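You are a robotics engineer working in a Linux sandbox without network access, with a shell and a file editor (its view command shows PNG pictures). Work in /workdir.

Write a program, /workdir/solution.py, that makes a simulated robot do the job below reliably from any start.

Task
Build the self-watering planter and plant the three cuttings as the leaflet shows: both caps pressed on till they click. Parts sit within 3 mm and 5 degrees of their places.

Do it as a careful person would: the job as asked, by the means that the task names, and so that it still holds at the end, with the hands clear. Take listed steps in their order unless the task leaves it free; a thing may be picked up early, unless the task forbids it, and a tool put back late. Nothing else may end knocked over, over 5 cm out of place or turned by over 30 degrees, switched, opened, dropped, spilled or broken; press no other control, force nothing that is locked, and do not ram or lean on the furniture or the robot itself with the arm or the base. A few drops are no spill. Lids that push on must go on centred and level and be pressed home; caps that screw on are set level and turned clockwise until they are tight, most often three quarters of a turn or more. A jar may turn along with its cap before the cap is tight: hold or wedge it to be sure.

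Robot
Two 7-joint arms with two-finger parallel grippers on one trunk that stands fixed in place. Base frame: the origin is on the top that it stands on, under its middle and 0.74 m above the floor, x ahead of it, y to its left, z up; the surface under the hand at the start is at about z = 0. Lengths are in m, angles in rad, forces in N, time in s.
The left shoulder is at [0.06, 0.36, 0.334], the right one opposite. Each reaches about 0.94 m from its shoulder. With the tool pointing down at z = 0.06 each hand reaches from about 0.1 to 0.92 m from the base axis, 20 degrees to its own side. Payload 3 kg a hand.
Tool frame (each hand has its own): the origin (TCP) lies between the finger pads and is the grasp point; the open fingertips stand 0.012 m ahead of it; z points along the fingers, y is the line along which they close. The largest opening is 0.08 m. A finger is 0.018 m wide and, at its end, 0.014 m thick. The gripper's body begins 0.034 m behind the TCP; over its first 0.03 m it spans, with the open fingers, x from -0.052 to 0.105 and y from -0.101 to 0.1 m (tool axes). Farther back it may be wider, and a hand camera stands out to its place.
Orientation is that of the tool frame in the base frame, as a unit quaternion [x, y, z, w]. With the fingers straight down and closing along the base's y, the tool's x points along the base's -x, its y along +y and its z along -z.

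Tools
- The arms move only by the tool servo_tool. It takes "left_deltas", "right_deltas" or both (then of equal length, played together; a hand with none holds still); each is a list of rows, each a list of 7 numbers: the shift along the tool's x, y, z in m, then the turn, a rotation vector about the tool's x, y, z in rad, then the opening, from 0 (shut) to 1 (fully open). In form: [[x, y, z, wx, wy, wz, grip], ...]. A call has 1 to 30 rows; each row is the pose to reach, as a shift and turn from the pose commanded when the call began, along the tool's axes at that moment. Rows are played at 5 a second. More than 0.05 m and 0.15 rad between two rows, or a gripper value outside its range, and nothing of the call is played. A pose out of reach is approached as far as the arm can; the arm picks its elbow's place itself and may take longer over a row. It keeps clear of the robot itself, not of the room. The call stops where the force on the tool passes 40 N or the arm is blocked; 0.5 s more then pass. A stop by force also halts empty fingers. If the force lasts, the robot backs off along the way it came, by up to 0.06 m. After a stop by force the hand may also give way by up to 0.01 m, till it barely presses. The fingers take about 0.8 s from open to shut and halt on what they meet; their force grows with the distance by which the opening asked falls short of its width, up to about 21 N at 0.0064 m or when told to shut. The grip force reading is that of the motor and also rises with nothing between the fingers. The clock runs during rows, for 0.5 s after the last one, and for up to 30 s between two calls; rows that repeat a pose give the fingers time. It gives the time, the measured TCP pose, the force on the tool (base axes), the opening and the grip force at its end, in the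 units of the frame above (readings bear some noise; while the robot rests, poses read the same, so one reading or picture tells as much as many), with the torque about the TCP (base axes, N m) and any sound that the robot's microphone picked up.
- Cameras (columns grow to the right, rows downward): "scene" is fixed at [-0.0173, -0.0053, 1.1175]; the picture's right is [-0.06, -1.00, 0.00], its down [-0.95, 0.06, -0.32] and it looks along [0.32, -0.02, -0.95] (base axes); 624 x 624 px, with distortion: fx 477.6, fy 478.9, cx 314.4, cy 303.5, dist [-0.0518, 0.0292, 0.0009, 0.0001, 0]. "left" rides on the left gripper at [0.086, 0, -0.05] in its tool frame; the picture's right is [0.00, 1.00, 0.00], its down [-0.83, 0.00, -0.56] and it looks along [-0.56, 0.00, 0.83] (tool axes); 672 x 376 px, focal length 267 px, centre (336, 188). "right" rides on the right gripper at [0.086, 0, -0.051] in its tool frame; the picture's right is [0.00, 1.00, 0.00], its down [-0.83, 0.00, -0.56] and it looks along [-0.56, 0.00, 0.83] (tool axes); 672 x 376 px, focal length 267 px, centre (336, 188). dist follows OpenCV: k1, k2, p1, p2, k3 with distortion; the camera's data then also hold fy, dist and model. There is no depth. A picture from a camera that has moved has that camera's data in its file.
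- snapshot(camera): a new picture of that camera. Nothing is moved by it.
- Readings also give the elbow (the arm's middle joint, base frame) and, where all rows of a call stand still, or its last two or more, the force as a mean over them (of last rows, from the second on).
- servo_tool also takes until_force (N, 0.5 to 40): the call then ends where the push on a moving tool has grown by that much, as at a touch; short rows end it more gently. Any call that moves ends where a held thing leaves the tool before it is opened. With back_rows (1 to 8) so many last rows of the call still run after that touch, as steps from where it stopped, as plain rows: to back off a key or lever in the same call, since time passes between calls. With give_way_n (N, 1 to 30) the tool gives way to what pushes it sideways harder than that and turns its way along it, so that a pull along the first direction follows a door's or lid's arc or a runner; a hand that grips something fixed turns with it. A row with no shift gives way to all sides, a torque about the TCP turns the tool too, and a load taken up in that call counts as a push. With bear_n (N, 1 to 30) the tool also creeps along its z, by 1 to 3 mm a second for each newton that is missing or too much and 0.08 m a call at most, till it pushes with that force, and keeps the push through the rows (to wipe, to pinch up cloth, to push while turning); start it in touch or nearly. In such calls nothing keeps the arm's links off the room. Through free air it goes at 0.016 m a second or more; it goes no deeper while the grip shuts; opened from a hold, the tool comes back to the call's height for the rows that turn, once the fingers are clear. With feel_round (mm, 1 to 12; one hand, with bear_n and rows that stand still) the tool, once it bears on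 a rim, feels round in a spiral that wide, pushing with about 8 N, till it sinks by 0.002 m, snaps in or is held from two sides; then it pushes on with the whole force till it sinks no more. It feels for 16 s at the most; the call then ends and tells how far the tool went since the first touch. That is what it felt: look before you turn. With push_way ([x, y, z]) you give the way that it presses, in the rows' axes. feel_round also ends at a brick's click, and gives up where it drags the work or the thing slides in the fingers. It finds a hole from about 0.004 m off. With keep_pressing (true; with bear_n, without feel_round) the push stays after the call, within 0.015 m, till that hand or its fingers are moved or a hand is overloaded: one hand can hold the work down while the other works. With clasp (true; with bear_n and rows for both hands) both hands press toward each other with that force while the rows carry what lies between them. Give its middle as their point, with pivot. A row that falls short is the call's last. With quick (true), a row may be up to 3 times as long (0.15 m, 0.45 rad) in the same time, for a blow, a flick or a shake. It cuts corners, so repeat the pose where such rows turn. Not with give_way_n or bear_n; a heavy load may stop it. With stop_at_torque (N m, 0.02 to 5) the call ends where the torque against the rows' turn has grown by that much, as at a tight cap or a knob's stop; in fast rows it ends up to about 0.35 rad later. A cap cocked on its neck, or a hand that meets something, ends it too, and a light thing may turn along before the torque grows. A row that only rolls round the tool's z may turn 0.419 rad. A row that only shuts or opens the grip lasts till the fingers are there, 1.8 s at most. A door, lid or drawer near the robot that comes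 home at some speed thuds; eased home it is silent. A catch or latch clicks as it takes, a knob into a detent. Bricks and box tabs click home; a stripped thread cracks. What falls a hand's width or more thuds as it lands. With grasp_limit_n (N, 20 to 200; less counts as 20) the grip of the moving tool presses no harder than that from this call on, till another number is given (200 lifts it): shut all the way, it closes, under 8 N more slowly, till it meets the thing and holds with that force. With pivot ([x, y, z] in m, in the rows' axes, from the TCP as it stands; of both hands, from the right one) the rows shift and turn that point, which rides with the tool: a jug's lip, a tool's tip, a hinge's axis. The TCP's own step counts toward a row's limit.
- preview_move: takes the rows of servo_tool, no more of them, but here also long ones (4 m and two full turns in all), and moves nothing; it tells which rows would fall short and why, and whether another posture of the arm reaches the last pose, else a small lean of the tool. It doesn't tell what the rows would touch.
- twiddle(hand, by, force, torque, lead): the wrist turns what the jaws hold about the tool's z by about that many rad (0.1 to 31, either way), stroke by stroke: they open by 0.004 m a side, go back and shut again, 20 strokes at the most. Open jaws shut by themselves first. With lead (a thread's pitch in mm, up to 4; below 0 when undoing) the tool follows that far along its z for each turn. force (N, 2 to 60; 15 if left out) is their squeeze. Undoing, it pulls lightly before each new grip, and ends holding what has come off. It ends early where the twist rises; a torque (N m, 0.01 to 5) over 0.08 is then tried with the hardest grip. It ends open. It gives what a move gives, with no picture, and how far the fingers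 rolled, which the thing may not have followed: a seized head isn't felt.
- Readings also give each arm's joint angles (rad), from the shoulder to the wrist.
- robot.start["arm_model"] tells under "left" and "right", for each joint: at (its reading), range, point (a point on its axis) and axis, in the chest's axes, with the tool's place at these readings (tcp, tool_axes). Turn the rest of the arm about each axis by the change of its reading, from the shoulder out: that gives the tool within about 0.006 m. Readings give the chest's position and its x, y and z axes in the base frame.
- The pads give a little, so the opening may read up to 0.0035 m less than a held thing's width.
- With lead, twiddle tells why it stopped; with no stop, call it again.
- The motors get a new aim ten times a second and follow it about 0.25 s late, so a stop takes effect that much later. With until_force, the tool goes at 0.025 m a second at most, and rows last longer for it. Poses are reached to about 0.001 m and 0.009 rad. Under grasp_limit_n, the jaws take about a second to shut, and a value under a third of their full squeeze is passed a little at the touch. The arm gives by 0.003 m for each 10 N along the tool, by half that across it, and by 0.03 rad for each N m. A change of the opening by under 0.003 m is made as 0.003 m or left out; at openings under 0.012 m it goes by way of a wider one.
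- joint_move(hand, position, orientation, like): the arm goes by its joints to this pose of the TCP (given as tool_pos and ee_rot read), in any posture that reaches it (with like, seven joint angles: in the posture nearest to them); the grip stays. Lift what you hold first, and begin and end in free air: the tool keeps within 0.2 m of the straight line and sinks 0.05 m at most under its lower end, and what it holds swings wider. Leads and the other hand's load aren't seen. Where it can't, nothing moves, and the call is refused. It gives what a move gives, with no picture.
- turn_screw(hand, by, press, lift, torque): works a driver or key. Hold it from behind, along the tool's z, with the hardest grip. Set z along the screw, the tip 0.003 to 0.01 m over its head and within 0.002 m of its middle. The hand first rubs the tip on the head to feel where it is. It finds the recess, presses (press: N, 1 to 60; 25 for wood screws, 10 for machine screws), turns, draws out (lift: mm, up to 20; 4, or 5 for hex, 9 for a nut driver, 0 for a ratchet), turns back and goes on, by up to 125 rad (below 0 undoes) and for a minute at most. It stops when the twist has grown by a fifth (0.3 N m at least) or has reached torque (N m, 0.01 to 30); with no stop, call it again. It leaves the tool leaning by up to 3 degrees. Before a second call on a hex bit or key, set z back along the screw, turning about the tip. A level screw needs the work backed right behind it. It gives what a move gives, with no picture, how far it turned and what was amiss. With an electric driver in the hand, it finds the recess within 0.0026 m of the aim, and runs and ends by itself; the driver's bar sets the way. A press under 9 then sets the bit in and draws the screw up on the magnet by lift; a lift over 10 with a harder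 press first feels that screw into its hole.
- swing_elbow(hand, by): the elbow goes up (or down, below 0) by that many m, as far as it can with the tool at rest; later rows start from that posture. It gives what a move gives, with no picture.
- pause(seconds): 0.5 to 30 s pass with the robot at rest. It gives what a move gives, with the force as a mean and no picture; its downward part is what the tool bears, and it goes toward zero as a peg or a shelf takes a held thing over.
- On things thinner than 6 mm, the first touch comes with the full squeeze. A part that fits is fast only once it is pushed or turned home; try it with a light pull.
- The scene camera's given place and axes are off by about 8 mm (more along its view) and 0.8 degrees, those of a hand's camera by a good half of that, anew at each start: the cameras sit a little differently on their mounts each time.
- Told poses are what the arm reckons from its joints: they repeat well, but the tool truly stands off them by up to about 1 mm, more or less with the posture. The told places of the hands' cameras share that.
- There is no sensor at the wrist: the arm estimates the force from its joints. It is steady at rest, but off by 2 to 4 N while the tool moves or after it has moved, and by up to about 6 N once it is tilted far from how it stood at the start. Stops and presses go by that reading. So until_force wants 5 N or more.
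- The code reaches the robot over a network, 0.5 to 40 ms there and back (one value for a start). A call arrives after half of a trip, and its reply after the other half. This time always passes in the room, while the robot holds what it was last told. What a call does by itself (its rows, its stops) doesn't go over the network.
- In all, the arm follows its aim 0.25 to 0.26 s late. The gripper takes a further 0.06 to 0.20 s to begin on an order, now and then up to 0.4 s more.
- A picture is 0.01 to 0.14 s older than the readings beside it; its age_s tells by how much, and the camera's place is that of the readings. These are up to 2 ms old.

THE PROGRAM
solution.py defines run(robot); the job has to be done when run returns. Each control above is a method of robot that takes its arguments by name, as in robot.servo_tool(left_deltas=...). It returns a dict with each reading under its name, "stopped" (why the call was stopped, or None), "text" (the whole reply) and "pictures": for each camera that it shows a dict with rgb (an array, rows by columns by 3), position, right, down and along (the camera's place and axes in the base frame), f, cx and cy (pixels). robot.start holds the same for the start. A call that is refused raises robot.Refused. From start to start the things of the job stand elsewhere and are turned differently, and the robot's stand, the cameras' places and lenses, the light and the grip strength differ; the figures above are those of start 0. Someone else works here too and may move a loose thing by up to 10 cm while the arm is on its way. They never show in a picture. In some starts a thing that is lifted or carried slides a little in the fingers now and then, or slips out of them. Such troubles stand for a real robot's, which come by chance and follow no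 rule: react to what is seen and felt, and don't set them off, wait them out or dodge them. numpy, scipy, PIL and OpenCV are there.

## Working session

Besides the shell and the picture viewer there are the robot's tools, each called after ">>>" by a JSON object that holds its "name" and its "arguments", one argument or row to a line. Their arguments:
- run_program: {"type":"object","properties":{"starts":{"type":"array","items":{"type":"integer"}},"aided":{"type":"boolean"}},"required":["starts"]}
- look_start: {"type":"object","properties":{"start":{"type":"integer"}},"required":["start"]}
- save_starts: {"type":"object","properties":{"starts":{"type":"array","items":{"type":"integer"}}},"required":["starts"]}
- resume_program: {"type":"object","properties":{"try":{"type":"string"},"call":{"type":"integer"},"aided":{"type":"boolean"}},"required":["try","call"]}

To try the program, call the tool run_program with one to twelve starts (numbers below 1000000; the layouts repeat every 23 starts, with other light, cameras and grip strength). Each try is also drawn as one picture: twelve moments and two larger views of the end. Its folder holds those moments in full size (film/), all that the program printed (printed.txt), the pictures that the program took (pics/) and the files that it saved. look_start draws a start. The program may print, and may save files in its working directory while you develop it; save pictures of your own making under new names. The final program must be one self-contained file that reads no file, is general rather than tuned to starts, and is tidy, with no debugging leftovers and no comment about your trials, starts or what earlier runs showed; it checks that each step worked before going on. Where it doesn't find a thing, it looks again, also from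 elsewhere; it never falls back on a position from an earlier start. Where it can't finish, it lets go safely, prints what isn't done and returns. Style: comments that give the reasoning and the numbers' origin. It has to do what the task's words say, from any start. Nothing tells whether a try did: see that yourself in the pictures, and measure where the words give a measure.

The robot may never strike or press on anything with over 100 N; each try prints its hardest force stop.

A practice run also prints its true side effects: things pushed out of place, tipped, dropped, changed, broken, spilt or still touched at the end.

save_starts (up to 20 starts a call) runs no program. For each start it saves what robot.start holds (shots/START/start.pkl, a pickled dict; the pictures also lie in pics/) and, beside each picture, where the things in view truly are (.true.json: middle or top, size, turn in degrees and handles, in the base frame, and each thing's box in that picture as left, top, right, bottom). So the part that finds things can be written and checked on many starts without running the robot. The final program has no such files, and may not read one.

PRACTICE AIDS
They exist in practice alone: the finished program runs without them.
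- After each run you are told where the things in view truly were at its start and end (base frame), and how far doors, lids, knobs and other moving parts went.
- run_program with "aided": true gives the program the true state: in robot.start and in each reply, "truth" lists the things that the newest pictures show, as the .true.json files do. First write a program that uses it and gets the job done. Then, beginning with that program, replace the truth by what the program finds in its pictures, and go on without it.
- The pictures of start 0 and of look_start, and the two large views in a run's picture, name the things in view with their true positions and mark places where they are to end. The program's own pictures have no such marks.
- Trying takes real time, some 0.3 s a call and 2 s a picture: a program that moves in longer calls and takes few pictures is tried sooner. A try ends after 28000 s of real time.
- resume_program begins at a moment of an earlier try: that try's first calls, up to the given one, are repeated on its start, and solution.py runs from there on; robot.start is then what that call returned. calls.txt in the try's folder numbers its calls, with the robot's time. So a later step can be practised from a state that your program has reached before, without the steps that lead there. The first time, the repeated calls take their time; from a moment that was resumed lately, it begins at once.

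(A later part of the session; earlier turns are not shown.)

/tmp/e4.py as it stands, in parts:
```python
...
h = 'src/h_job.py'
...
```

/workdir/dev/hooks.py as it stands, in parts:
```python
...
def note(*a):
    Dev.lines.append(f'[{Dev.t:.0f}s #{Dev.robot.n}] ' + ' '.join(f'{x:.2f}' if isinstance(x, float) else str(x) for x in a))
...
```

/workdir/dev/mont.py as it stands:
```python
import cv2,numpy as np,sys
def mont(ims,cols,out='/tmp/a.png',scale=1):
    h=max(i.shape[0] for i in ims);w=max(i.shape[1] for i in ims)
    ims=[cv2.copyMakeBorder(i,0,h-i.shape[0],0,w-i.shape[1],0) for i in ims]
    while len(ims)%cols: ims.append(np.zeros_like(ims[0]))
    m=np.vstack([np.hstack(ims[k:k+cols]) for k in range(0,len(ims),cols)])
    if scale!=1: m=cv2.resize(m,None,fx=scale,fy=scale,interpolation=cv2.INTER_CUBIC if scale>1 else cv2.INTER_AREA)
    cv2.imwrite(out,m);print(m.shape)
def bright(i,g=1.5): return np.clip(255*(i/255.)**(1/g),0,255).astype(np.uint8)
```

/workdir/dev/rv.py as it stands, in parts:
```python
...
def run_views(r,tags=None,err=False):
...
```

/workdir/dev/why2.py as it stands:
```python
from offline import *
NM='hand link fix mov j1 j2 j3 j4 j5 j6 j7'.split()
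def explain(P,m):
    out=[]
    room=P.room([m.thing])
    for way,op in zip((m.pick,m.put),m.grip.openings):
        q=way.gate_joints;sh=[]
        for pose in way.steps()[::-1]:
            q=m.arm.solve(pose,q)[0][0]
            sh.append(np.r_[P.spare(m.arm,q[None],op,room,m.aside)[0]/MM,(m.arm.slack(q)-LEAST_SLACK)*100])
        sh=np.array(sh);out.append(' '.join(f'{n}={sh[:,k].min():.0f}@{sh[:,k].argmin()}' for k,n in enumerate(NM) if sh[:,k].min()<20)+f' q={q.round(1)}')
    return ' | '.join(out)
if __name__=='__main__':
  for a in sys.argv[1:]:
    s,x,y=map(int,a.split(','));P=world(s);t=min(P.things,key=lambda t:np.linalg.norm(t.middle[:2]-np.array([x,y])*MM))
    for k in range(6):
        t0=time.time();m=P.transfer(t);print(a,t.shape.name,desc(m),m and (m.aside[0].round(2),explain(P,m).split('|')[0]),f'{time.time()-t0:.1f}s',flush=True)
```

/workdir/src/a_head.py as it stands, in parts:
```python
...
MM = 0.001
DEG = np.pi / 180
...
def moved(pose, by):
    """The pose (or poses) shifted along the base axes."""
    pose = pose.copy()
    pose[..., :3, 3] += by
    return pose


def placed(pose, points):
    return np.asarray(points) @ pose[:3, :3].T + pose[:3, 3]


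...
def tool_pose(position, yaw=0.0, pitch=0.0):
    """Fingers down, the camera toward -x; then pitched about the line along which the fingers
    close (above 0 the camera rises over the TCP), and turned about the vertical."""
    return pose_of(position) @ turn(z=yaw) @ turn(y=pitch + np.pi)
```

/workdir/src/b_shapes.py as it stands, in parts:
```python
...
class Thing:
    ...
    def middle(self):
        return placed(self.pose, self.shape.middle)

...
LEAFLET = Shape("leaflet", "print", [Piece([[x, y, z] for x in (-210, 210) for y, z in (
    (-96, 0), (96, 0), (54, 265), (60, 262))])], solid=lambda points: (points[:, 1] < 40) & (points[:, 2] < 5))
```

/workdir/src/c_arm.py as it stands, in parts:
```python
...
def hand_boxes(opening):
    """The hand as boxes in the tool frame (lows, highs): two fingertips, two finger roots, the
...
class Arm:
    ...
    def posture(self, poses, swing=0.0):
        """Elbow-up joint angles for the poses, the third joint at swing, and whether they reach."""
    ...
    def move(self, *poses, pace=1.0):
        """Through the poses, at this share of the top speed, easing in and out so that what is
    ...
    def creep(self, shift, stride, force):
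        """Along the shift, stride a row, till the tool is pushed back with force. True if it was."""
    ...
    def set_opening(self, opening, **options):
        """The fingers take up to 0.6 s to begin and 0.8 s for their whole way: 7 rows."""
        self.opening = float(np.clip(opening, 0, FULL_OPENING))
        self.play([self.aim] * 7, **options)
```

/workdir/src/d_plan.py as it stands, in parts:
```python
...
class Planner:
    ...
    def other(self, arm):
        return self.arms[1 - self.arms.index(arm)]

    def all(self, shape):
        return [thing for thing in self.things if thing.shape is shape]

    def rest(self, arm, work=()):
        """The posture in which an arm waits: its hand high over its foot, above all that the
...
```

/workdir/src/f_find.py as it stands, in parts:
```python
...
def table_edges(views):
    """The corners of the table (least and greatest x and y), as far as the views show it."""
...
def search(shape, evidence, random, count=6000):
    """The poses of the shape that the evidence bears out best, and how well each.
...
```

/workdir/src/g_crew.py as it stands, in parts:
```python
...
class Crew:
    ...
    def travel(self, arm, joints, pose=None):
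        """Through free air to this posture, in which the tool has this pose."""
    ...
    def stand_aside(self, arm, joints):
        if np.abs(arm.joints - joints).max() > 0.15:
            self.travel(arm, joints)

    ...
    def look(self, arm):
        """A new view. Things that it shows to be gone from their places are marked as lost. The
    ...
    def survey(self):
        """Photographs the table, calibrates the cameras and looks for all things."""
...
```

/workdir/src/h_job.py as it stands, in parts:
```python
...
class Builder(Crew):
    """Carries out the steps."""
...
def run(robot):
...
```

```bash
cd /workdir && cat dev/hooks.py | head -150; cat dev/r_drop.py; cat dev/truth.py | head -60
```

```text
# ---- dev hooks
import pickle, time, traceback
np.set_printoptions(suppress=True, precision=1, linewidth=170)
class Dev:
    truth = []; views = []; lines = []; robot = None; tag = ''; last = None; t = 0
def note(*a):
    Dev.lines.append(f'[{Dev.t:.0f}s #{Dev.robot.n}] ' + ' '.join(f'{x:.2f}' if isinstance(x, float) else str(x) for x in a))
def absorb(reply):
    for t in reply.get('truth') or []:
        if t['name'] in NAMES:
            n = thing_of(t); n.rec = t
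            Dev.truth = [o for o in Dev.truth if not (o.shape is n.shape and np.linalg.norm(o.middle - n.middle) < .012)] + [n]
class Spy:
    def __init__(s, r): s.r = r; s.start = r.start; s.Refused = r.Refused; s.n = 0; Dev.robot = s; absorb(r.start)
    def __getattr__(s, name):
        def call(**k):
            s.n += 1
            if s.n > Dev.most_calls: raise RuntimeError('dev cap on calls')
            try: o = getattr(s.r, name)(**k)
            except s.r.Refused as e:
                note('REFUSED', name, str(e)[:160]); raise
            Dev.t = o.get('time_s', Dev.t)
            if name == 'snapshot': Dev.last = o; absorb(o)
            if o.get('stopped') and 'until_force' not in k: note('STOP', name, o['stopped'][:140])
            if name != 'preview_move' and 'out of reach' in o['text']: note('SHORT', o['text'][o['text'].index('out of reach') - 60:][:200].replace('\n', ' '))
            if 'heard' in o['text']: note('SOUND', name, o['text'][o['text'].index('heard'):][:80].replace('\n', ' '))
            Dev.calls.append((s.n, name, {a: b for a, b in k.items() if 'deltas' not in a}, [o.get(x + y) for x in ('left', 'right') for y in ('_joint angles', '_force', '_tool_pos')]))
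            return o
        return call
_view_init = View.__init__
def _spy_view(self, arm, picture, balls, held=None):
    _view_init(self, arm, picture, balls, held)
    self.n = Dev.robot.n; self.truth = Dev.last.get('truth')
    Dev.views.append(dict(n=self.n, side=arm.side, pic={k: v for k, v in picture.items() if k != 'rgb'}, pose=arm.pose.copy(), width=arm.width, balls=balls.astype(np.float32), truth=self.truth, tag=Dev.tag,
                          held=held and held.shape.name, hold=arm.hold.copy(), mount=arm.mount.copy(), err=arm.camera_error.copy(), gains=arm.gains.copy(), things=[(t.shape.name, t.pose.copy(), t.fitted, t.held) for t in getattr(Dev, 'things', lambda: [])() if not t.lost]))
View.__init__ = _spy_view
def dump():
    pickle.dump(dict(calls=Dev.calls, views=Dev.views, noways=Dev.noways, truth=[t.rec for t in Dev.truth]), open('dev.pkl', 'wb'))
    open('log.txt', 'w').write('\n'.join(Dev.lines) + '\n')
def _near(thing):
    c = [thing_of(t) for t in (Dev.last.get('truth') or []) if NAMES.get(t['name']) is thing.shape]; r = [t for t in (Dev.last.get('truth') or []) if NAMES.get(t['name']) is thing.shape]
    if not c: return None, None
    k = int(np.argmin([np.linalg.norm(t.middle - thing.middle) for t in c])); return c[k], r[k]
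def _err(thing):
    t, r = _near(thing)
    return None if t is None else f"{(thing.middle - t.middle) / MM} tilt {tilt_of(thing.pose) / DEG:.1f}/{r['tilt']}" + (f" yaw {yaw_of(thing.pose) / DEG:.1f}/{r['yaw']}" if thing.shape.turns else '')
def _rec(thing):
    t, r = _near(thing)
    return r and (r['centre'], r['foot_top_z'], r['tilt'], r['yaw'])
Dev.err = _err; Dev.rec = _rec
Dev.pit = lambda w: f"p{np.degrees(np.arctan2(np.hypot(*w.goal[:2, 2]) * np.sign(w.goal[2, 0]), -w.goal[2, 2])):.0f}y{np.degrees(np.arctan2(-w.goal[0, 1], w.goal[1, 1])):.0f}"
Dev.top = lambda: ' '.join('%.2f/%.2f@%d,%d,%d/%d' % l for l in sorted(find.log, reverse=True)[:2])
def _noway(c, arm, joints):
    note('NOWAY', arm.side, arm.joints, joints); Dev.noways.append(dict(side=arm.side, goal=joints, joints=[a.joints for a in c.arms], width=arm.width, fence=c.planner.fence, hold=arm.hold, things=[(t.shape.name, t.pose.copy(), t.held) for t in c.things]))
Dev.noway = _noway; Dev.noways = []
import resource
Dev.mem = lambda: resource.getrusage(resource.RUSAGE_SELF).ru_maxrss // 1024
Dev.most_calls = 1700; Dev.most_troubles = 7; Dev.troubles = 0
def _trouble():
    Dev.troubles += 1
    if Dev.troubles > Dev.most_troubles: raise RuntimeError('dev cap on troubles')
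Dev.trouble = _trouble
Dev.calls = []
# drop parts on their way (first carry of each part, with some chance); go on without what cannot be recovered
Dev.most_calls, Dev.most_troubles = 2400, 30
_travel = Crew.travel; _done = set(); Dev.chance = 0.5
def travel(self, arm, joints, pose=None):
    if not hasattr(Dev, 'rnd'): Dev.rnd = np.random.default_rng(int(abs(self.robot.start['left_tool_pos'][0]) * 1e4 + self.robot.start['pictures']['left']['rgb'].sum()))
    if arm.load and id(arm.load) not in _done:
        _done.add(id(arm.load))
        many = sum(t.shape is arm.load.shape for t in self.things)
        if Dev.rnd.uniform() < {CUTTING: .45, ARCH: .55, DECK: .5, WICK: .1, POT: .15}.get(arm.load.shape, .3):
            route = RouteSearch(self.planner, arm, joints).best()
            if route:
                pts = np.vstack([np.linspace(a, b, 20) for a, b in zip([arm.joints, *route], route)])
                k = Dev.rnd.integers(len(pts))
                arm.follow([*route[:k // 20], pts[k]])
                note('DROP', arm.load.shape.name, (arm.pose @ arm.hold)[:3, 3] / MM)
                try: arm.set_opening(arm.width + 0.012)
                except Trouble: pass
                arm.set_opening(0)
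                raise Slip(arm)
    return _travel(self, arm, joints, pose)
Crew.travel = travel
def give_up(self, shape, why):
    note('GIVE UP', shape.name, why)
    gone = [s for s in self.steps if s.shape is shape and not s.thing][-1:]
    for s in self.steps:
        if s.base in gone: gone.append(s)
    self.steps = [s for s in self.steps if s not in gone]
_update = Crew.update_map
def update_map(self):
    try: _update(self)
    except DeadEnd as e:
        for t in [t for t in self.things if t.lost or not t.sure]:
            if t.shape.large: raise
            self.things.remove(t); give_up(self, t.shape, e)
Crew.update_map = update_map
_advance = Builder.advance; _fails = {}
def advance(self, step):
    try: _advance(self, step)
    except Trouble as e:
        _fails[id(step)] = _fails.get(id(step), 0) + 1
        if _fails[id(step)] >= 6 and step.shape is not DECK: give_up(self, step.shape, e)
        raise
Builder.advance = advance
import inspect as _i
_run = run
def run(robot):
    t0 = time.process_time()
    try: _run(Spy(robot))
    except Exception: note(traceback.format_exc()); print(Dev.lines[-1][-900:])
    note('cpu', time.process_time() - t0, 'MB', Dev.mem()); dump()
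# truth records -> Things (needs the solution's names in its globals)
NAMES={'planter deck':DECK,'wick':WICK,'inner pot':POT,'pothos cutting':CUTTING,'gauge tube':TUBE,'gauge float':FLOAT,'cane arch':ARCH,'filler cap':FILLER_CAP,'gauge cap':GAUGE_CAP,'leaflet':LEAFLET,'planter trough':TROUGH,'parts board':BOARD}
def thing_of(t):
    sh=NAMES[t['name']];c=np.array(t['centre'],float)
    if sh in(LEAFLET,BOARD,TROUGH): return Thing(sh,pose_of([c[0],c[1],0])@turn(z=t['yaw']*DEG))
    if sh is WICK and t['tilt']>80: t=dict(t,yaw=t['yaw']+90)
    return Thing(sh,pose_of(c)@turn(z=t['yaw']*DEG)@turn(y=t['tilt']*DEG)@pose_of(-sh.middle))
```

```bash
cd /workdir && cat src/e_view.py | sed -n 1,200p
```

```text
# ----------------------------------------------------------------------------- pictures

# A colour's tones are the logarithms of its brightness, of red over green and of blue over green.
# Light and shade change only the first. DARK is added to each level to calm the grain in shadows.
TONES, DARK = np.array([[1 / 3, 1, 0], [1 / 3, -1, -1], [1 / 3, 0, 1]], np.float32), 12
TABLE_RGB = np.array([62, 78, 73])      # each camera's gains are set so that the table reads this
# The things' tones as measured in such pictures, and then how far each of the three spreads.
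COLOURS = {
    "table": (4.4, -0.2, -0.06, 0.35, 0.03, 0.025), "room": (4.8, -0.03, 0.02, 0.6, 0.04, 0.06),
    "grey": (4.3, -0.03, -0.01, 0.3, 0.025, 0.025), "white": (5.35, -0.02, -0.01, 0.15, 0.025, 0.025),
    "print": (5.0, -0.01, -0.03, 0.4, 0.035, 0.035), "wood": (4.7, 0.15, -0.29, 0.3, 0.025, 0.035),
    "cane": (4.4, 0.18, -0.48, 0.25, 0.04, 0.055), "cream": (4.65, 0.035, -0.155, 0.35, 0.035, 0.025),
    "clear": (4.9, -0.1, -0.01, 0.18, 0.025, 0.02), "blue": (4.3, -0.41, 0.39, 0.55, 0.13, 0.09),
    "clay": (3.9, 0.59, -0.23, 0.5, 0.12, 0.07), "red": (4.1, 0.95, -0.2, 0.35, 0.13, 0.1),
    "green": (3.8, -0.66, -0.43, 0.35, 0.1, 0.08), "leaf": (3.9, -0.35, -0.48, 0.3, 0.09, 0.12),
    "brown": (3.75, 0.16, -0.16, 0.28, 0.055, 0.055)}


def edge_strength(slopes, brighter):
    """How clear edges are, from rows of the colours' slopes across them (see circle_mark)."""
    return np.where(brighter[:, None] == 0, np.linalg.norm(slopes, axis=2),
                    (-brighter[:, None] * slopes.sum(2) / np.sqrt(3)).clip(0))


class View:
    """A picture of a hand's camera, with where it was taken and what of the robot is in it."""

    def __init__(self, arm, picture, balls, held=None):
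        self.arm, self.balls = arm, balls
        self.rgb = picture["rgb"]
        self.told = camera_pose(picture)
        self.focal = picture["f"]
        self.centre = np.array([picture["cx"], picture["cy"]]) - 0.5    # pixels count from 0
        self.tool = self.told @ inverse(arm.mount)      # has one more digit than the tool's reading
        self.width = arm.width
        self.held = held and Thing(held.shape, self.tool @ arm.hold)

    @property
    def pose(self):
        return self.told @ self.arm.camera_error

    def local(self, points):
        pose = self.pose
        return (points - pose[:3, 3]) @ pose[:3, :3]

    def pixels(self, points):
        local = self.local(points)
        return self.focal * local[..., :2] / np.maximum(local[..., 2:], 0.001) + self.centre

    def points(self, pixels, depths):
        """The points that lie behind these pixels, this far along the camera's axis."""
        flat = np.c_[(pixels - self.centre) / self.focal, np.ones(len(pixels))]
        return placed(self.pose, flat * np.reshape(depths, (-1, 1)))

    def sample(self, image, pixels):
        pixels = pixels.astype(np.float32)
        return cv2.remap(image, pixels[..., 0], pixels[..., 1], cv2.INTER_LINEAR,
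                         borderMode=cv2.BORDER_REPLICATE)

    def to_robot(self, points):
        """At which share of the way to each point the line of sight meets the fingers or links."""
        eye = self.pose[:3, 3]
        lows, highs = (corners[:4, None] for corners in hand_boxes(self.width))
        start = placed(inverse(self.tool), eye)
        rays = placed(inverse(self.tool), points) - start + 1e-9
        meets = np.stack([(lows - 0.001 - start) / rays, (highs + 0.001 - start) / rays])
        enter, leave = meets.min(0).max(2), meets.max(0).min(2)
        shares = np.where(enter < leave, enter / 1.1, np.inf).min(0)        # with their shadows
        middles = self.balls[:, :3] - eye
        nearest = unit(points - eye) @ middles.T
        inside = nearest ** 2 - (np.sum(middles * middles, 1) - self.balls[:, 3] ** 2)
        k, ball = np.nonzero((inside > 0) & (nearest > 0))
        reach = nearest[k, ball] - np.sqrt(inside[k, ball])
        np.minimum.at(shares, k, reach / np.linalg.norm(points[k] - eye, axis=1))
        return shares

    def to_things(self, points, things):
        """At which share of the way to each point the line of sight first meets one of the things,
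        and that thing's colour there."""
        shares, colours = np.full(len(points), np.inf), np.full(len(points), None)
        eye = self.pose[:3, 3]
        ways = unit(points - eye)
        for thing in things:
            back = inverse(thing.pose)
            for piece in thing.shape.pieces:
                toward = placed(thing.pose, piece.middle) - eye
                near = np.flatnonzero(toward @ toward - (ways @ toward) ** 2 < piece.extent ** 2)
                if len(near):
                    enter, leave = piece.span(placed(back, eye), placed(back, points[near]))
                    met = (enter < leave) & (enter < shares[near]) & (leave > 0)
                    shares[near[met]] = enter[met]
                    colours[near[met]] = piece.colour or thing.shape.colour
        return shares, colours

    def behind_things(self, points, things, reach=0.995):
        return self.to_things(points, things)[0] < reach

    @cached_property
    def tones(self):
        return np.log(cv2.GaussianBlur(self.rgb * self.arm.gains, (0, 0), 0.7) + DARK) @ TONES

    def likeness(self, colour):
        """How well each pixel fits the colour, from 0 to 1; 0.5 at three spreads off."""
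        means, spreads = np.array(COLOURS[colour]).reshape(2, 3)
        off = cv2.transform(self.tones, np.c_[np.diag(1 / spreads), -means / spreads])
        return 1 / (1 + np.square(cv2.transform(off * off, np.full((1, 3), 1 / 9))))

    def backdrop(self, things, table):
        """What the picture would show if there were only these things on the table: the depth at
        each pixel, how well the pixel fits a colour that would be there or just beside it, and
        whether two colours meet there."""
        height, width = self.rgb.shape[:2]
        rows, columns = np.mgrid[1.5:height:4, 1.5:width:4]
        eye = self.pose[:3, 3]
        ends = self.points(np.c_[columns.ravel(), rows.ravel()], 1.0)
        floor = eye[2] / np.maximum(eye[2] - ends[:, 2], 0.01)
        spots = (eye + floor[:, None] * (ends - eye))[:, :2]
        depths, colours = self.to_things(ends, things + [self.held] * bool(self.held))
        colours[depths == np.inf] = "room"
        colours[(depths == np.inf) & ((spots > table[0]) & (spots < table[1])).all(1)] = "table"
        robot = self.to_robot(ends)
        colours[robot < np.minimum(depths, floor)] = "room"

        def enlarged(values, widen=1):
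            image = cv2.dilate(values.reshape(rows.shape).astype(np.float32), np.ones((widen, widen)))
            return cv2.resize(image, (width, height), interpolation=cv2.INTER_NEAREST)

        areas = {colour: enlarged(colours == colour, 3) for colour in set(colours)}
        fits = np.max([self.likeness(colour) * area for colour, area in areas.items()], 0)
        return enlarged(np.minimum.reduce([depths, floor, robot])), fits, sum(areas.values()) > 1

    @cached_property
    def bare(self):
        """1 where the picture shows nothing but the table for 2 px around."""
        return cv2.erode((self.likeness("table") > 0.5).astype(np.uint8), np.ones((5, 5)))

    def misses(self, thing):
        """Whether the picture shows the bare table where much of the thing should be."""
        probes = placed(thing.pose, thing.shape.probes)
        pixels = self.pixels(probes[self.frames(probes)])
        return len(pixels) > len(probes) / 2 and self.sample(self.bare, pixels[None]).mean() > 0.4

    def frames(self, points):
        pixels = self.pixels(points)
        return ((self.local(points)[:, 2] > 0.03) & (pixels > 3).all(1)
                & (pixels < np.array(self.rgb.shape[1::-1]) - 4).all(1))

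    def sees(self, points, things=()):
        seen = self.frames(points)
        seen[seen] = self.to_robot(points[seen]) > 1
        seen[seen] = ~self.behind_things(points[seen], things)
        return seen

    def edges_of(self, thing, others):
        """Where the picture should show edges of the thing: points on it, the edges' outward
        directions in the picture, and which side is the brighter (see circle_mark)."""
        shape, found = thing.shape, []
        if self.local(thing.middle)[2] < 0.03:
            return np.zeros((0, 3)), np.zeros((0, 2)), np.zeros(0)
        for piece in shape.outlined:
            corners = placed(thing.pose, piece.corners)
            pixels = self.pixels(corners)
            loop = cv2.convexHull(pixels.astype(np.float32), returnPoints=False)[:, 0]
            loop = np.r_[loop, loop[0]]
            sides = np.diff(pixels[loop], axis=0)
            marks = np.r_[0, np.cumsum(np.linalg.norm(sides, axis=1))]
            places = np.interp(np.arange(0.5, marks[-1], max(2.0, marks[-1] / 160)),
                               marks, np.arange(len(loop)))
            k, share = places.astype(int), (places % 1)[:, None]
            points = corners[loop[k]] * (1 - share) + corners[loop[k + 1]] * share
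            normals = unit(sides[k, ::-1] * [1, -1])
            # An outline that lies over another piece of the same thing shows no sure edge.
            beside = self.points(self.pixels(points) + 1.5 * normals, self.local(points)[:, 2])
            free = ~self.behind_things(beside, [thing], reach=np.inf)
            found.append((points[free], normals[free], np.zeros(free.sum())))
        if shape.marks:
            points = placed(thing.pose, shape.marks[0])
            outward = shape.marks[1] @ thing.pose[:3, :3].T
            along = self.pixels(points + 1e-4 * np.cross(thing.pose[:3, 2], outward)) - self.pixels(points)
            # Seen at under 12 degrees, the edges on a face run into each other.
            free = ((unit(self.pose[:3, 3] - points) @ thing.pose[:3, 2] > 0.2)
                    & ~self.behind_things(points + 0.001 * thing.pose[:3, 2], [thing]))
            found.append((points[free], unit(along[free, ::-1] * [-1, 1]), shape.marks[2][free]))
        if not found:
            return np.zeros((0, 3)), np.zeros((0, 2)), np.zeros(0)
        points, normals, brighter = (np.concatenate(column) for column in zip(*found))
        seen = self.sees(points, others)
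        return points[seen], normals[seen], brighter[seen]

    def finger_edges(self):
        """The same for two edges on each finger, where its dark pad meets the metal."""
        points, normals = [], []
        for side in (-1, 1):
            for ends in (((9, 9.5, -4), (9, 9.36, 8)), ((6, 6.94, -7), (-6, 6.94, -7))):
                line = placed(self.tool, (np.linspace(*ends, 12) * MM + [0, self.width / 2, 0]) * [1, side, 1])
                across = unit(np.diff(self.pixels(line), axis=0).mean(0))[::-1] * [1, -1]
                points += list(line)
                normals += [side * np.sign(across[0]) * across] * len(line)
```

```bash
cd /workdir
cat > dev/r_wall.py <<'E'
# probe the back wall and the table's far edge
def build(self):
    self.survey()
    note('table', self.planner.table.ravel() / MM)
    edge = self.planner.table[1, 0]
    leaflet = self.planner.all(LEAFLET)[0]
    y = leaflet.middle[1] - 0.42
    arm = self.arms[1]
    if y < self.planner.table[0, 1] + 0.12: y = leaflet.middle[1] + 0.42; arm = self.arms[0]
    self.stand_aside(self.planner.other(arm), self.planner.rest(self.planner.other(arm)))
    arm.set_opening(0)
    pose = tool_pose([edge - 0.1, y, 0.12], 0, -40 * DEG)
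    j, ok = arm.posture(pose); note('ok', ok, j)
    self.travel(arm, j[0], pose)
    self.look(arm)
    for z in (0.12, 0.06):
        arm.move(tool_pose([edge - 0.04, y, z], 0, -45 * DEG), pace=0.3)
        self.look(arm)
        t = arm.creep(np.array([0.1, 0, 0]), 0.002, 6)
        lows, highs = hand_boxes(0)
        far = [placed(arm.pose, [[a, b, c] for a in (l[0], h[0]) for b in (l[1], h[1]) for c in (l[2], h[2])])[:, 0].max() for l, h in zip(lows, highs)]
        print('edge', edge, 'touched', t, arm.pose[:3, 3], arm.force, (np.array(far) / MM).round(1))
        self.look(arm)
        arm.move(moved(arm.aim, [-0.05, 0, 0]), pace=0.3)
    arm.move(pose, pace=0.3)
Builder.build = build
E
./build dev/r_wall.py dev/r_run.py
```

```text
2767 solution.py
```

>>> {"name": "run_program", "arguments": {
  "starts": [20,9,10],
  "aided": true
}}

```text
start 20: the program ran to its end; ended at 147 s after 91 calls; force stops 0; side effects: none; picture: runs/053_start20/film.png
truly, at the start (base frame, m): planter deck middle [0.343, 0.468, 0.018], turned 2.0 degrees; wick middle [0.127, 0.135, 0.018], turned 107.0 degrees; inner pot middle [0.416, 0.275, 0.02], turned 0.0 degrees; pothos cutting middle [0.499, 0.094, 0.06], turned 101.0 degrees; wick middle [0.161, -0.021, 0.018], turned -29.0 degrees; inner pot middle [0.132, 0.206, 0.02], turned 81.0 degrees; pothos cutting middle [0.526, -0.135, 0.06], turned 114.0 degrees; wick middle [0.145, 0.055, 0.018], turned 56.0 degrees; inner pot middle [0.413, 0.118, 0.02], turned 57.0 degrees; pothos cutting middle [0.3, -0.341, 0.06], turned 29.0 degrees; gauge tube middle [0.056, -0.159, 0.048], turned 121.0 degrees; gauge float middle [0.235, -0.19, 0.058], turned -90.0 degrees; cane arch middle [0.415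, -0.083, 0.092], turned -90.0 degrees; cane arch middle [0.415, -0.208, 0.092], turned -90.0 degrees; filler cap middle [0.328, 0.582, 0.01], turned 28.0 degrees; gauge cap middle [0.21, 0.59, 0.015], turned -133.0 degrees
truly, at the end (base frame, m): planter deck middle [0.343, 0.468, 0.018], turned 2.0 degrees; wick middle [0.127, 0.135, 0.018], turned 107.0 degrees; inner pot middle [0.416, 0.275, 0.02], turned 0.0 degrees; pothos cutting middle [0.499, 0.094, 0.06], turned 101.0 degrees; wick middle [0.161, -0.021, 0.018], turned -29.0 degrees; inner pot middle [0.132, 0.206, 0.02], turned 81.0 degrees; pothos cutting middle [0.526, -0.135, 0.06], turned 114.0 degrees; wick middle [0.145, 0.055, 0.018], turned 56.0 degrees; inner pot middle [0.413, 0.118, 0.02], turned 57.0 degrees; pothos cutting middle [0.3, -0.341, 0.06], turned 29.0 degrees; gauge tube middle [0.056, -0.159, 0.048], turned 121.0 degrees; gauge float middle [0.235, -0.19, 0.058], turned -90.0 degrees; cane arch middle [0.415, -0.083, 0.092], turned -90.0 degrees; cane arch middle [0.415, -0.208, 0.092], turned -90.0 degrees; filler cap middle [0.328, 0.582, 0.01], turned 28.0 degrees; gauge cap middle [0.21, 0.59, 0.015], turned -133.0 degrees
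edge 0.779 touched True [ 0.8 -0.2  0.1] [-3.6 -1.   0.8] [800.  800.  788.  788.  775.4 790.9 700.3 723.  764.2]
Trouble: the right hand was stopped: stopped in row 7 (right hand): the arm was blocked (forearm on something outside); the commanded pose is now the measured one.
Not done: wick, wick, wick, deck, filler cap, pot, pot, pot, gauge tube, gauge float, gauge cap, cane arch, cane arch, cutting, cutting, cutting.

start 9: the program ran to its end; ended at 163 s after 103 calls; force stops 0; side effects: none; picture: runs/053_start9/film.png
truly, at the start (base frame, m): planter deck middle [0.267, 0.208, 0.018], turned 5.0 degrees; wick middle [0.074, -0.091, 0.018], turned -134.0 degrees; inner pot middle [0.429, 0.045, 0.02], turned 109.0 degrees; pothos cutting middle [0.449, -0.445, 0.06], turned 91.0 degrees; wick middle [0.455, -0.544, 0.018], turned 55.0 degrees; inner pot middle [0.434, -0.054, 0.02], turned -18.0 degrees; wick middle [0.101, -0.242, 0.018], turned 147.0 degrees; inner pot middle [0.38, -0.207, 0.02], turned 85.0 degrees; pothos cutting middle [0.323, -0.624, 0.06], turned -57.0 degrees; gauge float middle [0.185, -0.49, 0.058], turned -90.0 degrees; cane arch middle [0.365, -0.382, 0.092], turned -90.0 degrees; cane arch middle [0.365, -0.507, 0.092], turned -90.0 degrees; filler cap middle [0.201, 0.336, 0.01], turned 166.0 degrees; gauge cap middle [0.282, 0.336, 0.015], turned 128.0 degrees; leaflet middle [0.599, -0.188, 0.133], turned -89.0 degrees; parts board middle [0.28, -0.445, 0.015], turned -90.0 degrees
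truly, at the end (base frame, m): planter deck middle [0.267, 0.208, 0.018], turned 5.0 degrees; wick middle [0.074, -0.091, 0.018], turned -134.0 degrees; inner pot middle [0.429, 0.045, 0.02], turned 109.0 degrees; pothos cutting middle [0.449, -0.445, 0.06], turned 91.0 degrees; wick middle [0.455, -0.544, 0.018], turned 55.0 degrees; inner pot middle [0.434, -0.054, 0.02], turned -18.0 degrees; pothos cutting middle [0.004, -0.564, 0.06], turned 76.0 degrees; wick middle [0.101, -0.242, 0.018], turned 147.0 degrees; inner pot middle [0.38, -0.207, 0.02], turned 85.0 degrees; pothos cutting middle [0.323, -0.624, 0.06], turned -57.0 degrees; gauge tube middle [0.096, -0.496, 0.048], turned -154.0 degrees; gauge float middle [0.185, -0.49, 0.058], turned -90.0 degrees; cane arch middle [0.365, -0.382, 0.092], turned -90.0 degrees; cane arch middle [0.365, -0.507, 0.092], turned -90.0 degrees; filler cap middle [0.201, 0.336, 0.01], turned 166.0 degrees; gauge cap middle [0.282, 0.336, 0.015], turned 128.0 degrees
edge 0.7280000000000001 touched True [ 0.7 -0.6  0.1] [-1.   1.   2.4] [750.1 750.2 738.1 738.2 725.5 741.1 650.4 673.1 714.3]
edge 0.7280000000000001 touched True [ 0.7 -0.6  0.1] [-1.7  0.9  1.5] [750.3 750.3 738.2 738.2 725.5 741.  650.6 673.2 714.1]
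Not done: wick, wick, wick, deck, filler cap, pot, pot, pot, gauge tube, gauge float, gauge cap, cane arch, cane arch, cutting, cutting, cutting.

start 10: the program ran to its end; ended at 139 s after 92 calls; force stops 0; side effects: none; picture: runs/053_start10/film.png
truly, at the start (base frame, m): planter deck middle [0.296, 0.505, 0.018], turned 171.0 degrees; wick middle [0.138, -0.114, 0.018], turned -28.0 degrees; pothos cutting middle [0.453, 0.108, 0.06], turned 175.0 degrees; wick middle [0.305, -0.299, 0.018], turned 81.0 degrees; inner pot middle [0.411, 0.363, 0.02], turned 9.0 degrees; pothos cutting middle [0.163, 0.098, 0.06], turned -27.0 degrees; wick middle [0.486, -0.04, 0.018], turned 157.0 degrees; inner pot middle [0.436, 0.253, 0.02], turned 113.0 degrees; pothos cutting middle [0.539, -0.292, 0.06], turned -4.0 degrees; gauge tube middle [0.428, 0.05, 0.048], turned 154.0 degrees; gauge float middle [0.197, -0.181, 0.058], turned -92.0 degrees; cane arch middle [0.38, -0.08, 0.092], turned -92.0 degrees; cane arch middle [0.376, -0.205, 0.092], turned -92.0 degrees; filler cap middle [0.15, 0.67, 0.01], turned 90.0 degrees; gauge cap middle [0.372, 0.64, 0.015], turned -134.0 degrees; leaflet middle [0.651, 0.123, 0.133], turned -93.0 degrees
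truly, at the end (base frame, m): planter deck middle [0.296, 0.505, 0.018], turned 171.0 degrees; wick middle [0.138, -0.114, 0.018], turned -28.0 degrees; inner pot middle [0.181, 0.271, 0.02], turned -84.0 degrees; pothos cutting middle [0.453, 0.108, 0.06], turned 175.0 degrees; wick middle [0.305, -0.299, 0.018], turned 81.0 degrees; inner pot middle [0.411, 0.363, 0.02], turned 9.0 degrees; pothos cutting middle [0.163, 0.098, 0.06], turned -27.0 degrees; wick middle [0.486, -0.04, 0.018], turned 157.0 degrees; inner pot middle [0.436, 0.253, 0.02], turned 113.0 degrees; pothos cutting middle [0.539, -0.292, 0.06], turned -4.0 degrees; gauge tube middle [0.428, 0.05, 0.048], turned 154.0 degrees; gauge float middle [0.197, -0.181, 0.058], turned -92.0 degrees; cane arch middle [0.38, -0.08, 0.092], turned -92.0 degrees; cane arch middle [0.376, -0.205, 0.092], turned -92.0 degrees; filler cap middle [0.15, 0.67, 0.01], turned 90.0 degrees; gauge cap middle [0.372, 0.64, 0.015], turned -134.0 degrees
edge 0.779 touched True [ 0.8 -0.3  0.1] [-0.2  0.3  0.8] [799.8 799.8 788.  788.  775.5 791.4 700.  723.1 765.2]
Trouble: the right hand was stopped: stopped in row 6 (right hand): the arm was blocked (hand on something outside); the commanded pose is now the measured one.
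Not done: wick, wick, wick, deck, filler cap, pot, pot, pot, gauge tube, gauge float, gauge cap, cane arch, cane arch, cutting, cutting, cutting.
```

```bash
cd /workdir && grep -h "\] table" runs/0[3-5]*/log.txt | awk '{print $6}' | sort | uniq -c; grep -h "\] table" runs/0[3-5]*/log.txt | head -3; python3 - <<'E'
import json,glob,os
fs=sorted(glob.glob('/workdir/runs/052_start273/pics/*.json'))
for f in fs:
    n=int(os.path.basename(f)[:3])
    if 590<n<720:
        d=json.load(open(f)); print(os.path.basename(f), [round(x,3) for x in d['position']], d.get('time_s'))
E
cat /tmp/m.py
```

```text
      1 -255.
      2 -441.
      3 -444.
     13 -447.
      3 -450.
      2 -453.
      1 -456.
      1 -537.
      4 -540.
     10 -543.
      7 -546.
      4 -549.
      1 -552.
      1 -558.
      1 -561.
      1 -636.
      2 -642.
      1 -645.
      1 -648.
      1 -651.
      1 -660.
      1 -741.
      4 -744.
      1 -750.
      2 -753.
      2 -756.
      1 -837.
      1 -843.
      1 -858.
      1 725.
      5 728.
[38s #37] table [ -70. -453.  785.  849.]
[40s #39] table [ -76. -255.  767.  852.]
[42s #39] table [-100. -744.  725.  549.]
595_left.json [0.292, 0.67, 0.128] None
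597_left.json [0.279, 0.66, 0.082] None
600_left.json [0.279, 0.66, 0.036] None
603_left.json [0.279, 0.66, 0.082] None
612_left.json [0.591, -0.19, 0.051] None
615_left.json [0.589, -0.19, 0.053] None
624_left.json [0.59, -0.191, 0.054] None
633_right.json [0.569, -0.306, 0.196] None
635_right.json [0.574, -0.271, 0.16] None
638_right.json [0.575, -0.272, 0.116] None
641_right.json [0.574, -0.272, 0.16] None
650_right.json [0.603, -0.095, 0.338] None
653_right.json [0.419, -0.134, 0.316] None
657_right.json [0.485, -0.31, 0.319] None
661_right.json [0.647, -0.257, 0.315] None
668_left.json [0.051, -0.052, 0.38] None
676_right.json [0.338, -0.45, 0.351] None
679_right.json [0.576, -0.354, 0.349] None
683_right.json [0.74, -0.051, 0.373] None
687_right.json [0.418, -0.144, 0.352] None
697_left.json [-0.011, -0.125, 0.372] None
705_left.json [0.034, 0.258, 0.408] None
710_left.json [0.433, 0.137, 0.347] None
713_left.json [0.68, 0.1, 0.35] None
719_left.json [0.741, 0.443, 0.35] None
import sys,glob,json,cv2,numpy as np,os
run=sys.argv[1]; lo,hi=int(sys.argv[2]),int(sys.argv[3]); cols=int(sys.argv[4]); sc=float(sys.argv[5])
fs=[f for f in sorted(glob.glob(f'/workdir/runs/{run}/pics/*.png'),key=lambda f:int(os.path.basename(f).split('_')[0])) if lo<=int(os.path.basename(f).split('_')[0])<=hi and 'scene' not in f]
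ims=[]
for f in fs:
    im=cv2.resize(cv2.imread(f),None,fx=sc,fy=sc,interpolation=cv2.INTER_AREA)
    d=json.load(open(f[:-4]+'.json'))
    cv2.putText(im,os.path.basename(f)[:-4]+' '+str([round(1000*v) for v in d['position']]),(3,12),0,0.4,(0,255,255),1)
    ims.append(im)
while len(ims)%cols: ims.append(ims[0]*0)
cv2.imwrite('/tmp/a.png',np.vstack([np.hstack(ims[i:i+cols]) for i in range(0,len(ims),cols)]))
print(len(fs))
```

```bash
cd /workdir && grep -h "\] table" runs/0[3-5]*/log.txt | sed 's/.*\[//; s/\]//' | awk '{print $3}' | sort | uniq -c; sed -n 596,622p runs/052_start273/calls.txt; python3 /tmp/m.py 052_start273 633 683 3 0.7
```

```text
      1 725.
      5 728.
      1 731.
      2 767.
      3 770.
      6 773.
     13 776.
     27 779.
     13 782.
      6 785.
      2 788.
      1 791.
596 897.4 s joint_move
597 898.5 s servo_tool
598 898.5 s snapshot
599 900.8 s joint_move
600 901.9 s servo_tool
601 901.9 s snapshot
602 904.0 s joint_move
603 905.8 s joint_move
604 906.9 s servo_tool
605 906.9 s snapshot
606 909.0 s joint_move
607 910.4 s joint_move
608 911.5 s servo_tool
609 911.6 s snapshot
610 936.0 s joint_move
611 937.8 s joint_move
612 939.3 s joint_move
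613 941.3 s joint_move
614 943.1 s joint_move
615 944.2 s servo_tool
616 944.2 s snapshot
617 946.6 s joint_move
618 948.6 s joint_move
619 950.5 s joint_move
620 952.4 s joint_move
621 954.2 s joint_move
622 955.4 s servo_tool
12
```

View /tmp/a.png

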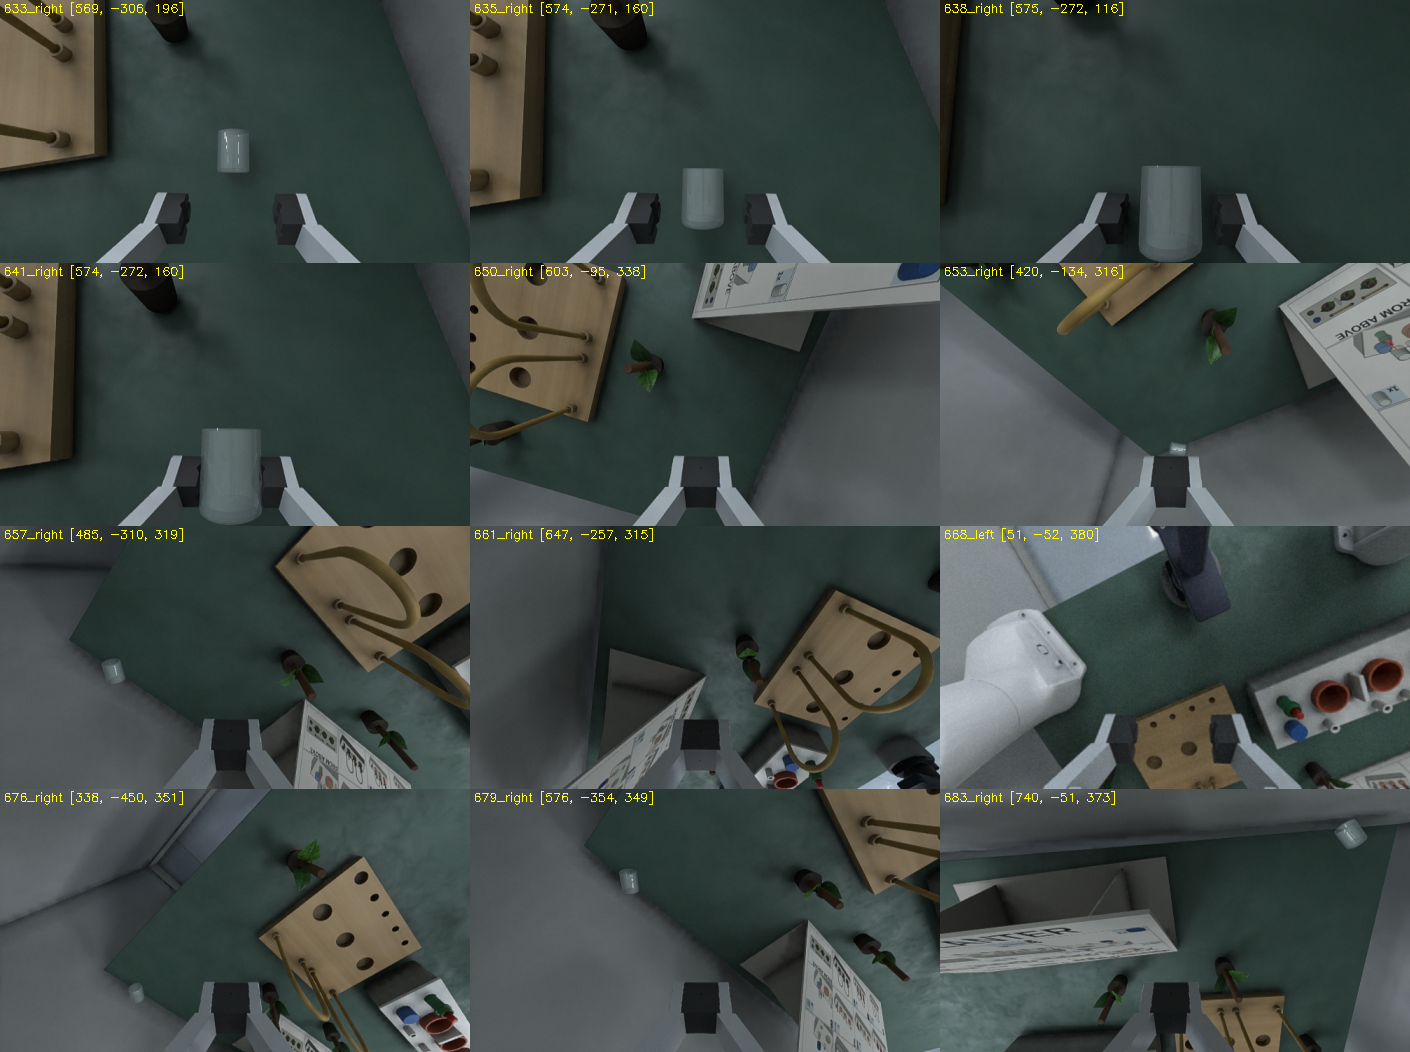

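```bash
cd /workdir && cat dev/rv.py dev/t_survey.py dev/fromrun.py py; ls runs | tail -60 | tr '\n' ' '; ls runs/*/dev.pkl | wc -l
```

```text
# load the views of a run
from load import *
from mont import *
from oldviews import draw,ortho
exec(open('/workdir/dev/truth.py').read())
SH={s.name:s for s in NAMES.values()}
class FA:
    def __init__(s,side): s.side=side;s.gains=np.ones(3,np.float32);s.camera_error=np.eye(4);s.width=.08;s.pose=np.eye(4);s.hold=np.eye(4);s.mount=pose_of([.0863,.0003,-.0506],np.array([[0,1,0],[-.8261,0,-.5635],[-.5635,0,.8261]]).T)
def rundir(r): return glob.glob(f"/workdir/runs/{int(r):03d}_*" if isinstance(r,int) else f"/workdir/runs/{r[0]:03d}_start{r[1]}")[0]
def run_views(r,tags=None,err=False):
    D=rundir(r);d=pickle.load(open(D+'/dev.pkl','rb'));A={s:FA(s) for s in('left','right')};V=[]
    F=sorted((f for f in glob.glob(D+'/pics/*.png') if not os.path.basename(f).startswith('000') and 'scene' not in f),key=lambda f:int(os.path.basename(f).split('_')[0]))[-len(d['views']):]
    for e,f in zip(d['views'],F):
        if tags and not any(t in e['tag'] for t in tags): continue
        a=A[e['side']];a.width=e['width'];a.hold=e['hold'];a.mount=e.get('mount',a.mount)
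        if err: a.camera_error=e['err']
        if 'gains' in e: a.gains=e['gains']
        pic=dict(e['pic'],rgb=cv2.imread(f)[...,::-1].copy())
        v=View(a,pic,e['balls'],e['held'] and Thing(SH[e['held']],np.eye(4)));v.e=e;v.tag=e['tag'];v.n=e['n'];V.append(v)
        v.things=[]
        for n,p,f,h in e['things']: t=Thing(SH[n],p);t.fitted=f;t.held=h;v.things.append(t)
    return V,A,[thing_of(t) for t in d['truth']]
# ./py dev/t_survey.py run,start ... : the survey's find with the saved views of a newer run
from offline import *
from t_drop import table_of
for a in sys.argv[1:]:
    run=tuple(map(int,a.split(',')));V,A,_=run_views(run,['survey','calib'],err=True);P=world(run[1]%23);tb=table_of(run);t0=time.time();rnd=np.random.default_rng(0)
    nx=run_views(run,err=True)[0][len(V)]
    for s in A: A[s].camera_error=[v for v in run_views(run)[0] if v.arm.side==s][-1].e['err']
    known=[t for t in nx.things if t.shape is TROUGH];out=[]
    for sh in THINGS[1:]:
        t=find(sh,V,known,tb,tb,rnd);L=' '.join('%.2f/%.2f@%d,%d,%d/%d'%l for l in sorted(find.log,reverse=True)[:2])
        if t:
            known.append(t);u=min(P.all(sh),key=lambda u:np.linalg.norm(u.middle-t.middle));d=np.linalg.norm(t.middle-u.middle)/MM
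            if sh in (FLOAT,ARCH): out.append(f'{sh.name} z {t.middle[2]/MM:.1f} {t.sure}')
            if sh is not LEAFLET and (d>(6 if t.sure else 15) or max(find.log)[0]<1.15): out.append(f'{sh.name} d{d:.0f} sure {t.sure} {L}')
        else: out.append(f'{sh.name} NONE {L}')
    print(run,f'{time.time()-t0:.0f}s unsure',sum(not t.sure for t in known),'\n   '.join(out),flush=True)
# planner for the map as it was at a view of a run
from rv import *
from offline import FR,desc,pit
from why2 import explain
import offline
def planner_at(run,n):
    V,A,T=run_views(run);v=min(V,key=lambda v:abs(v.n-n))
    r=FR();r.start=pickle.load(open(f'/workdir/shots/{run[1]%23}/start.pkl','rb'))
    arms=[Arm(r,'left'),Arm(r,'right')];P=Planner(arms);P.things=v.things
    tb=[l for l in open(rundir(run)+'/log.txt') if '] table' in l][0]
    P.table=np.array(tb.split('table')[1].strip(' []\n').split(),float).reshape(2,2)*MM;P.fence=P.table+[[-.35,-.15],[.025,.15]]
    for a in arms:a.joints=P.rest(a)
    return P
#!/bin/bash
PYTHONPATH=$PYTHONPATH:/workdir/dev exec python3 "$@"
039_start238 039_start240 039_start241 039_start242 039_start243 039_start244 039_start245 039_start246 040_start247 040_start248 040_start249 040_start250 040_start251 040_start252 040_start253 040_start254 041_start247 042_start247 043_start247 044_start247 045_start10 045_start139 045_start20 045_start3 046_start255 046_start256 046_start257 046_start258 046_start259 046_start260 046_start261 046_start262 047_start255 048_start2 048_start3 048_start8 048_start9 049_start13 049_start20 049_start25 049_start5 050_start17 050_start48 051_start263 051_start264 051_start265 051_start266 051_start267 051_start268 051_start269 051_start270 052_start271 052_start272 052_start273 052_start274 052_start275 052_start276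 053_start10 053_start20 053_start9 169
```

```bash
cd /workdir && cat dev/load.py | head -20; cat > dev/t_edge.py <<'E'
from rv import *
import re
for D in sorted(glob.glob('/workdir/runs/0[3-5]*/dev.pkl'))[int(sys.argv[1])::int(sys.argv[2])]:
    m=re.search(r'(\d+)_start(\d+)',D);run=(int(m[1]),int(m[2]))
    try:
        V,A,_=run_views(run,['survey','calib'])
        d=pickle.load(open(D,'rb'))
        if not any(v.tag=='calib' for v in V): continue
        a=table_edges([v for v in V if v.tag=='survey'])
        for s in A: A[s].camera_error=[e for e in d['views'] if e['side']==s][-1]['err']
        b=table_edges(V)
        print(run,run[1]%23,(a.ravel()/MM).round(),(b.ravel()/MM).round(),flush=True)
    except Exception as e: print(run,'ERR',e)
E
export OMP_NUM_THREADS=1; (timeout 200 ./py dev/t_edge.py 0 4 > /tmp/e0.txt &  timeout 200 ./py dev/t_edge.py 1 4 > /tmp/e1.txt; wait); cat /tmp/e0.txt /tmp/e1.txt
```

```text
import glob,pickle,sys,os,time
for _f in sorted(glob.glob('/workdir/src/*.py')): exec(compile(open(_f).read(),_f,'exec'))
np.set_printoptions(suppress=True,precision=2,linewidth=170)
(30, 116) 1 [ -70. -453.  785.  849.] [ -67. -447.  776.  846.]
(31, 139) 1 [ -76. -441.  776.  852.] [ -67. -447.  773.  846.]
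(32, 2) 2 [ -64. -444.  782.  846.] [ -61. -447.  776.  846.]
(32, 7) 7 [ -70. -543.  776.  750.] [ -61. -546.  776.  750.]
(33, 16) 16 [ -67. -543.  782.  747.] [ -61. -546.  776.  747.]
(34, 208) 1 [ -67. -447.  791.  864.] [ -64. -447.  776.  846.]
(34, 212) 5 [ -73. -543.  779.  750.] [ -67. -546.  776.  747.]
(35, 216) 9 [ -94. -741.  731.  546.] [-100. -747.  728.  546.]
(35, 220) 13 [ -58. -540.  779.  750.] [ -64. -543.  779.  747.]
(37, 224) 17 [ -64. -744.  779.  543.] [ -61. -747.  776.  546.]
(37, 228) 21 [ -64. -753.  788.  549.] [ -61. -747.  776.  546.]
(38, 231) 1 [ -61. -450.  782.  846.] [ -61. -447.  779.  846.]
(38, 235) 5 [ -73. -543.  779.  750.] [ -64. -546.  776.  744.]
(39, 240) 10 [ -67. -450.  776.  846.] [ -64. -447.  776.  846.]
(39, 244) 14 [ -67. -558.  782.  744.] [ -64. -549.  779.  747.]
(42, 247) 17 [ -67. -750.  779.  552.] [ -64. -747.  776.  546.]
(45, 3) 3 [ -76. -744.  770.  549.] [ -76. -747.  776.  549.]
(48, 9) 9 [-100. -756.  728.  537.] [-100. -750.  725.  546.]
(49, 5) 5 [ -58. -546.  779.  747.] [ -67. -543.  776.  747.]
(53, 20) 20 [ -61. -447.  779.  852.] [ -64. -447.  773.  852.]
(30, 139) 1 [ -76. -255.  767.  852.] [ -64. -369.  773.  846.]
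(31, 80) 11 [ -76. -549.  776.  750.] [ -64. -546.  776.  747.]
(32, 3) 3 [ -76. -744.  770.  549.] [ -64. -747.  776.  549.]
(33, 0) 0 [ -58. -543.  779.  750.] [ -61. -546.  779.  747.]
(33, 20) 20 [ -61. -447.  779.  852.] [ -64. -447.  776.  846.]
(34, 209) 2 [ -61. -447.  779.  852.] [ -64. -447.  776.  843.]
(34, 213) 6 [ -67. -546.  779.  738.] [ -64. -543.  776.  747.]
(35, 217) 10 [ -61. -447.  779.  849.] [ -64. -450.  776.  846.]
(35, 221) 14 [ -67. -543.  785.  747.] [ -61. -546.  776.  747.]
(37, 225) 18 [ -70. -660.  776.  645.] [ -67. -648.  776.  645.]
(37, 229) 22 [ -70. -456.  785.  849.] [ -70. -447.  773.  849.]
(38, 232) 2 [ -70. -453.  779.  843.] [ -64. -447.  776.  846.]
(38, 236) 6 [ -79. -549.  782.  753.] [ -64. -546.  776.  747.]
(39, 241) 11 [ -76. -543.  785.  759.] [ -61. -546.  776.  747.]
(39, 245) 15 [ -67. -837.  767.  444.] [ -64. -846.  776.  444.]
(45, 10) 10 [ -76. -447.  779.  858.] [ -64. -447.  776.  849.]
(48, 2) 2 [ -64. -444.  779.  846.] [ -61. -447.  776.  846.]
(49, 13) 13 [ -58. -540.  773.  744.] [ -61. -546.  776.  744.]
(50, 17) 17 [ -70. -753.  782.  552.] [ -64. -747.  776.  543.]
(53, 9) 9 [-100. -756.  728.  537.] [-100. -750.  728.  537.]
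```

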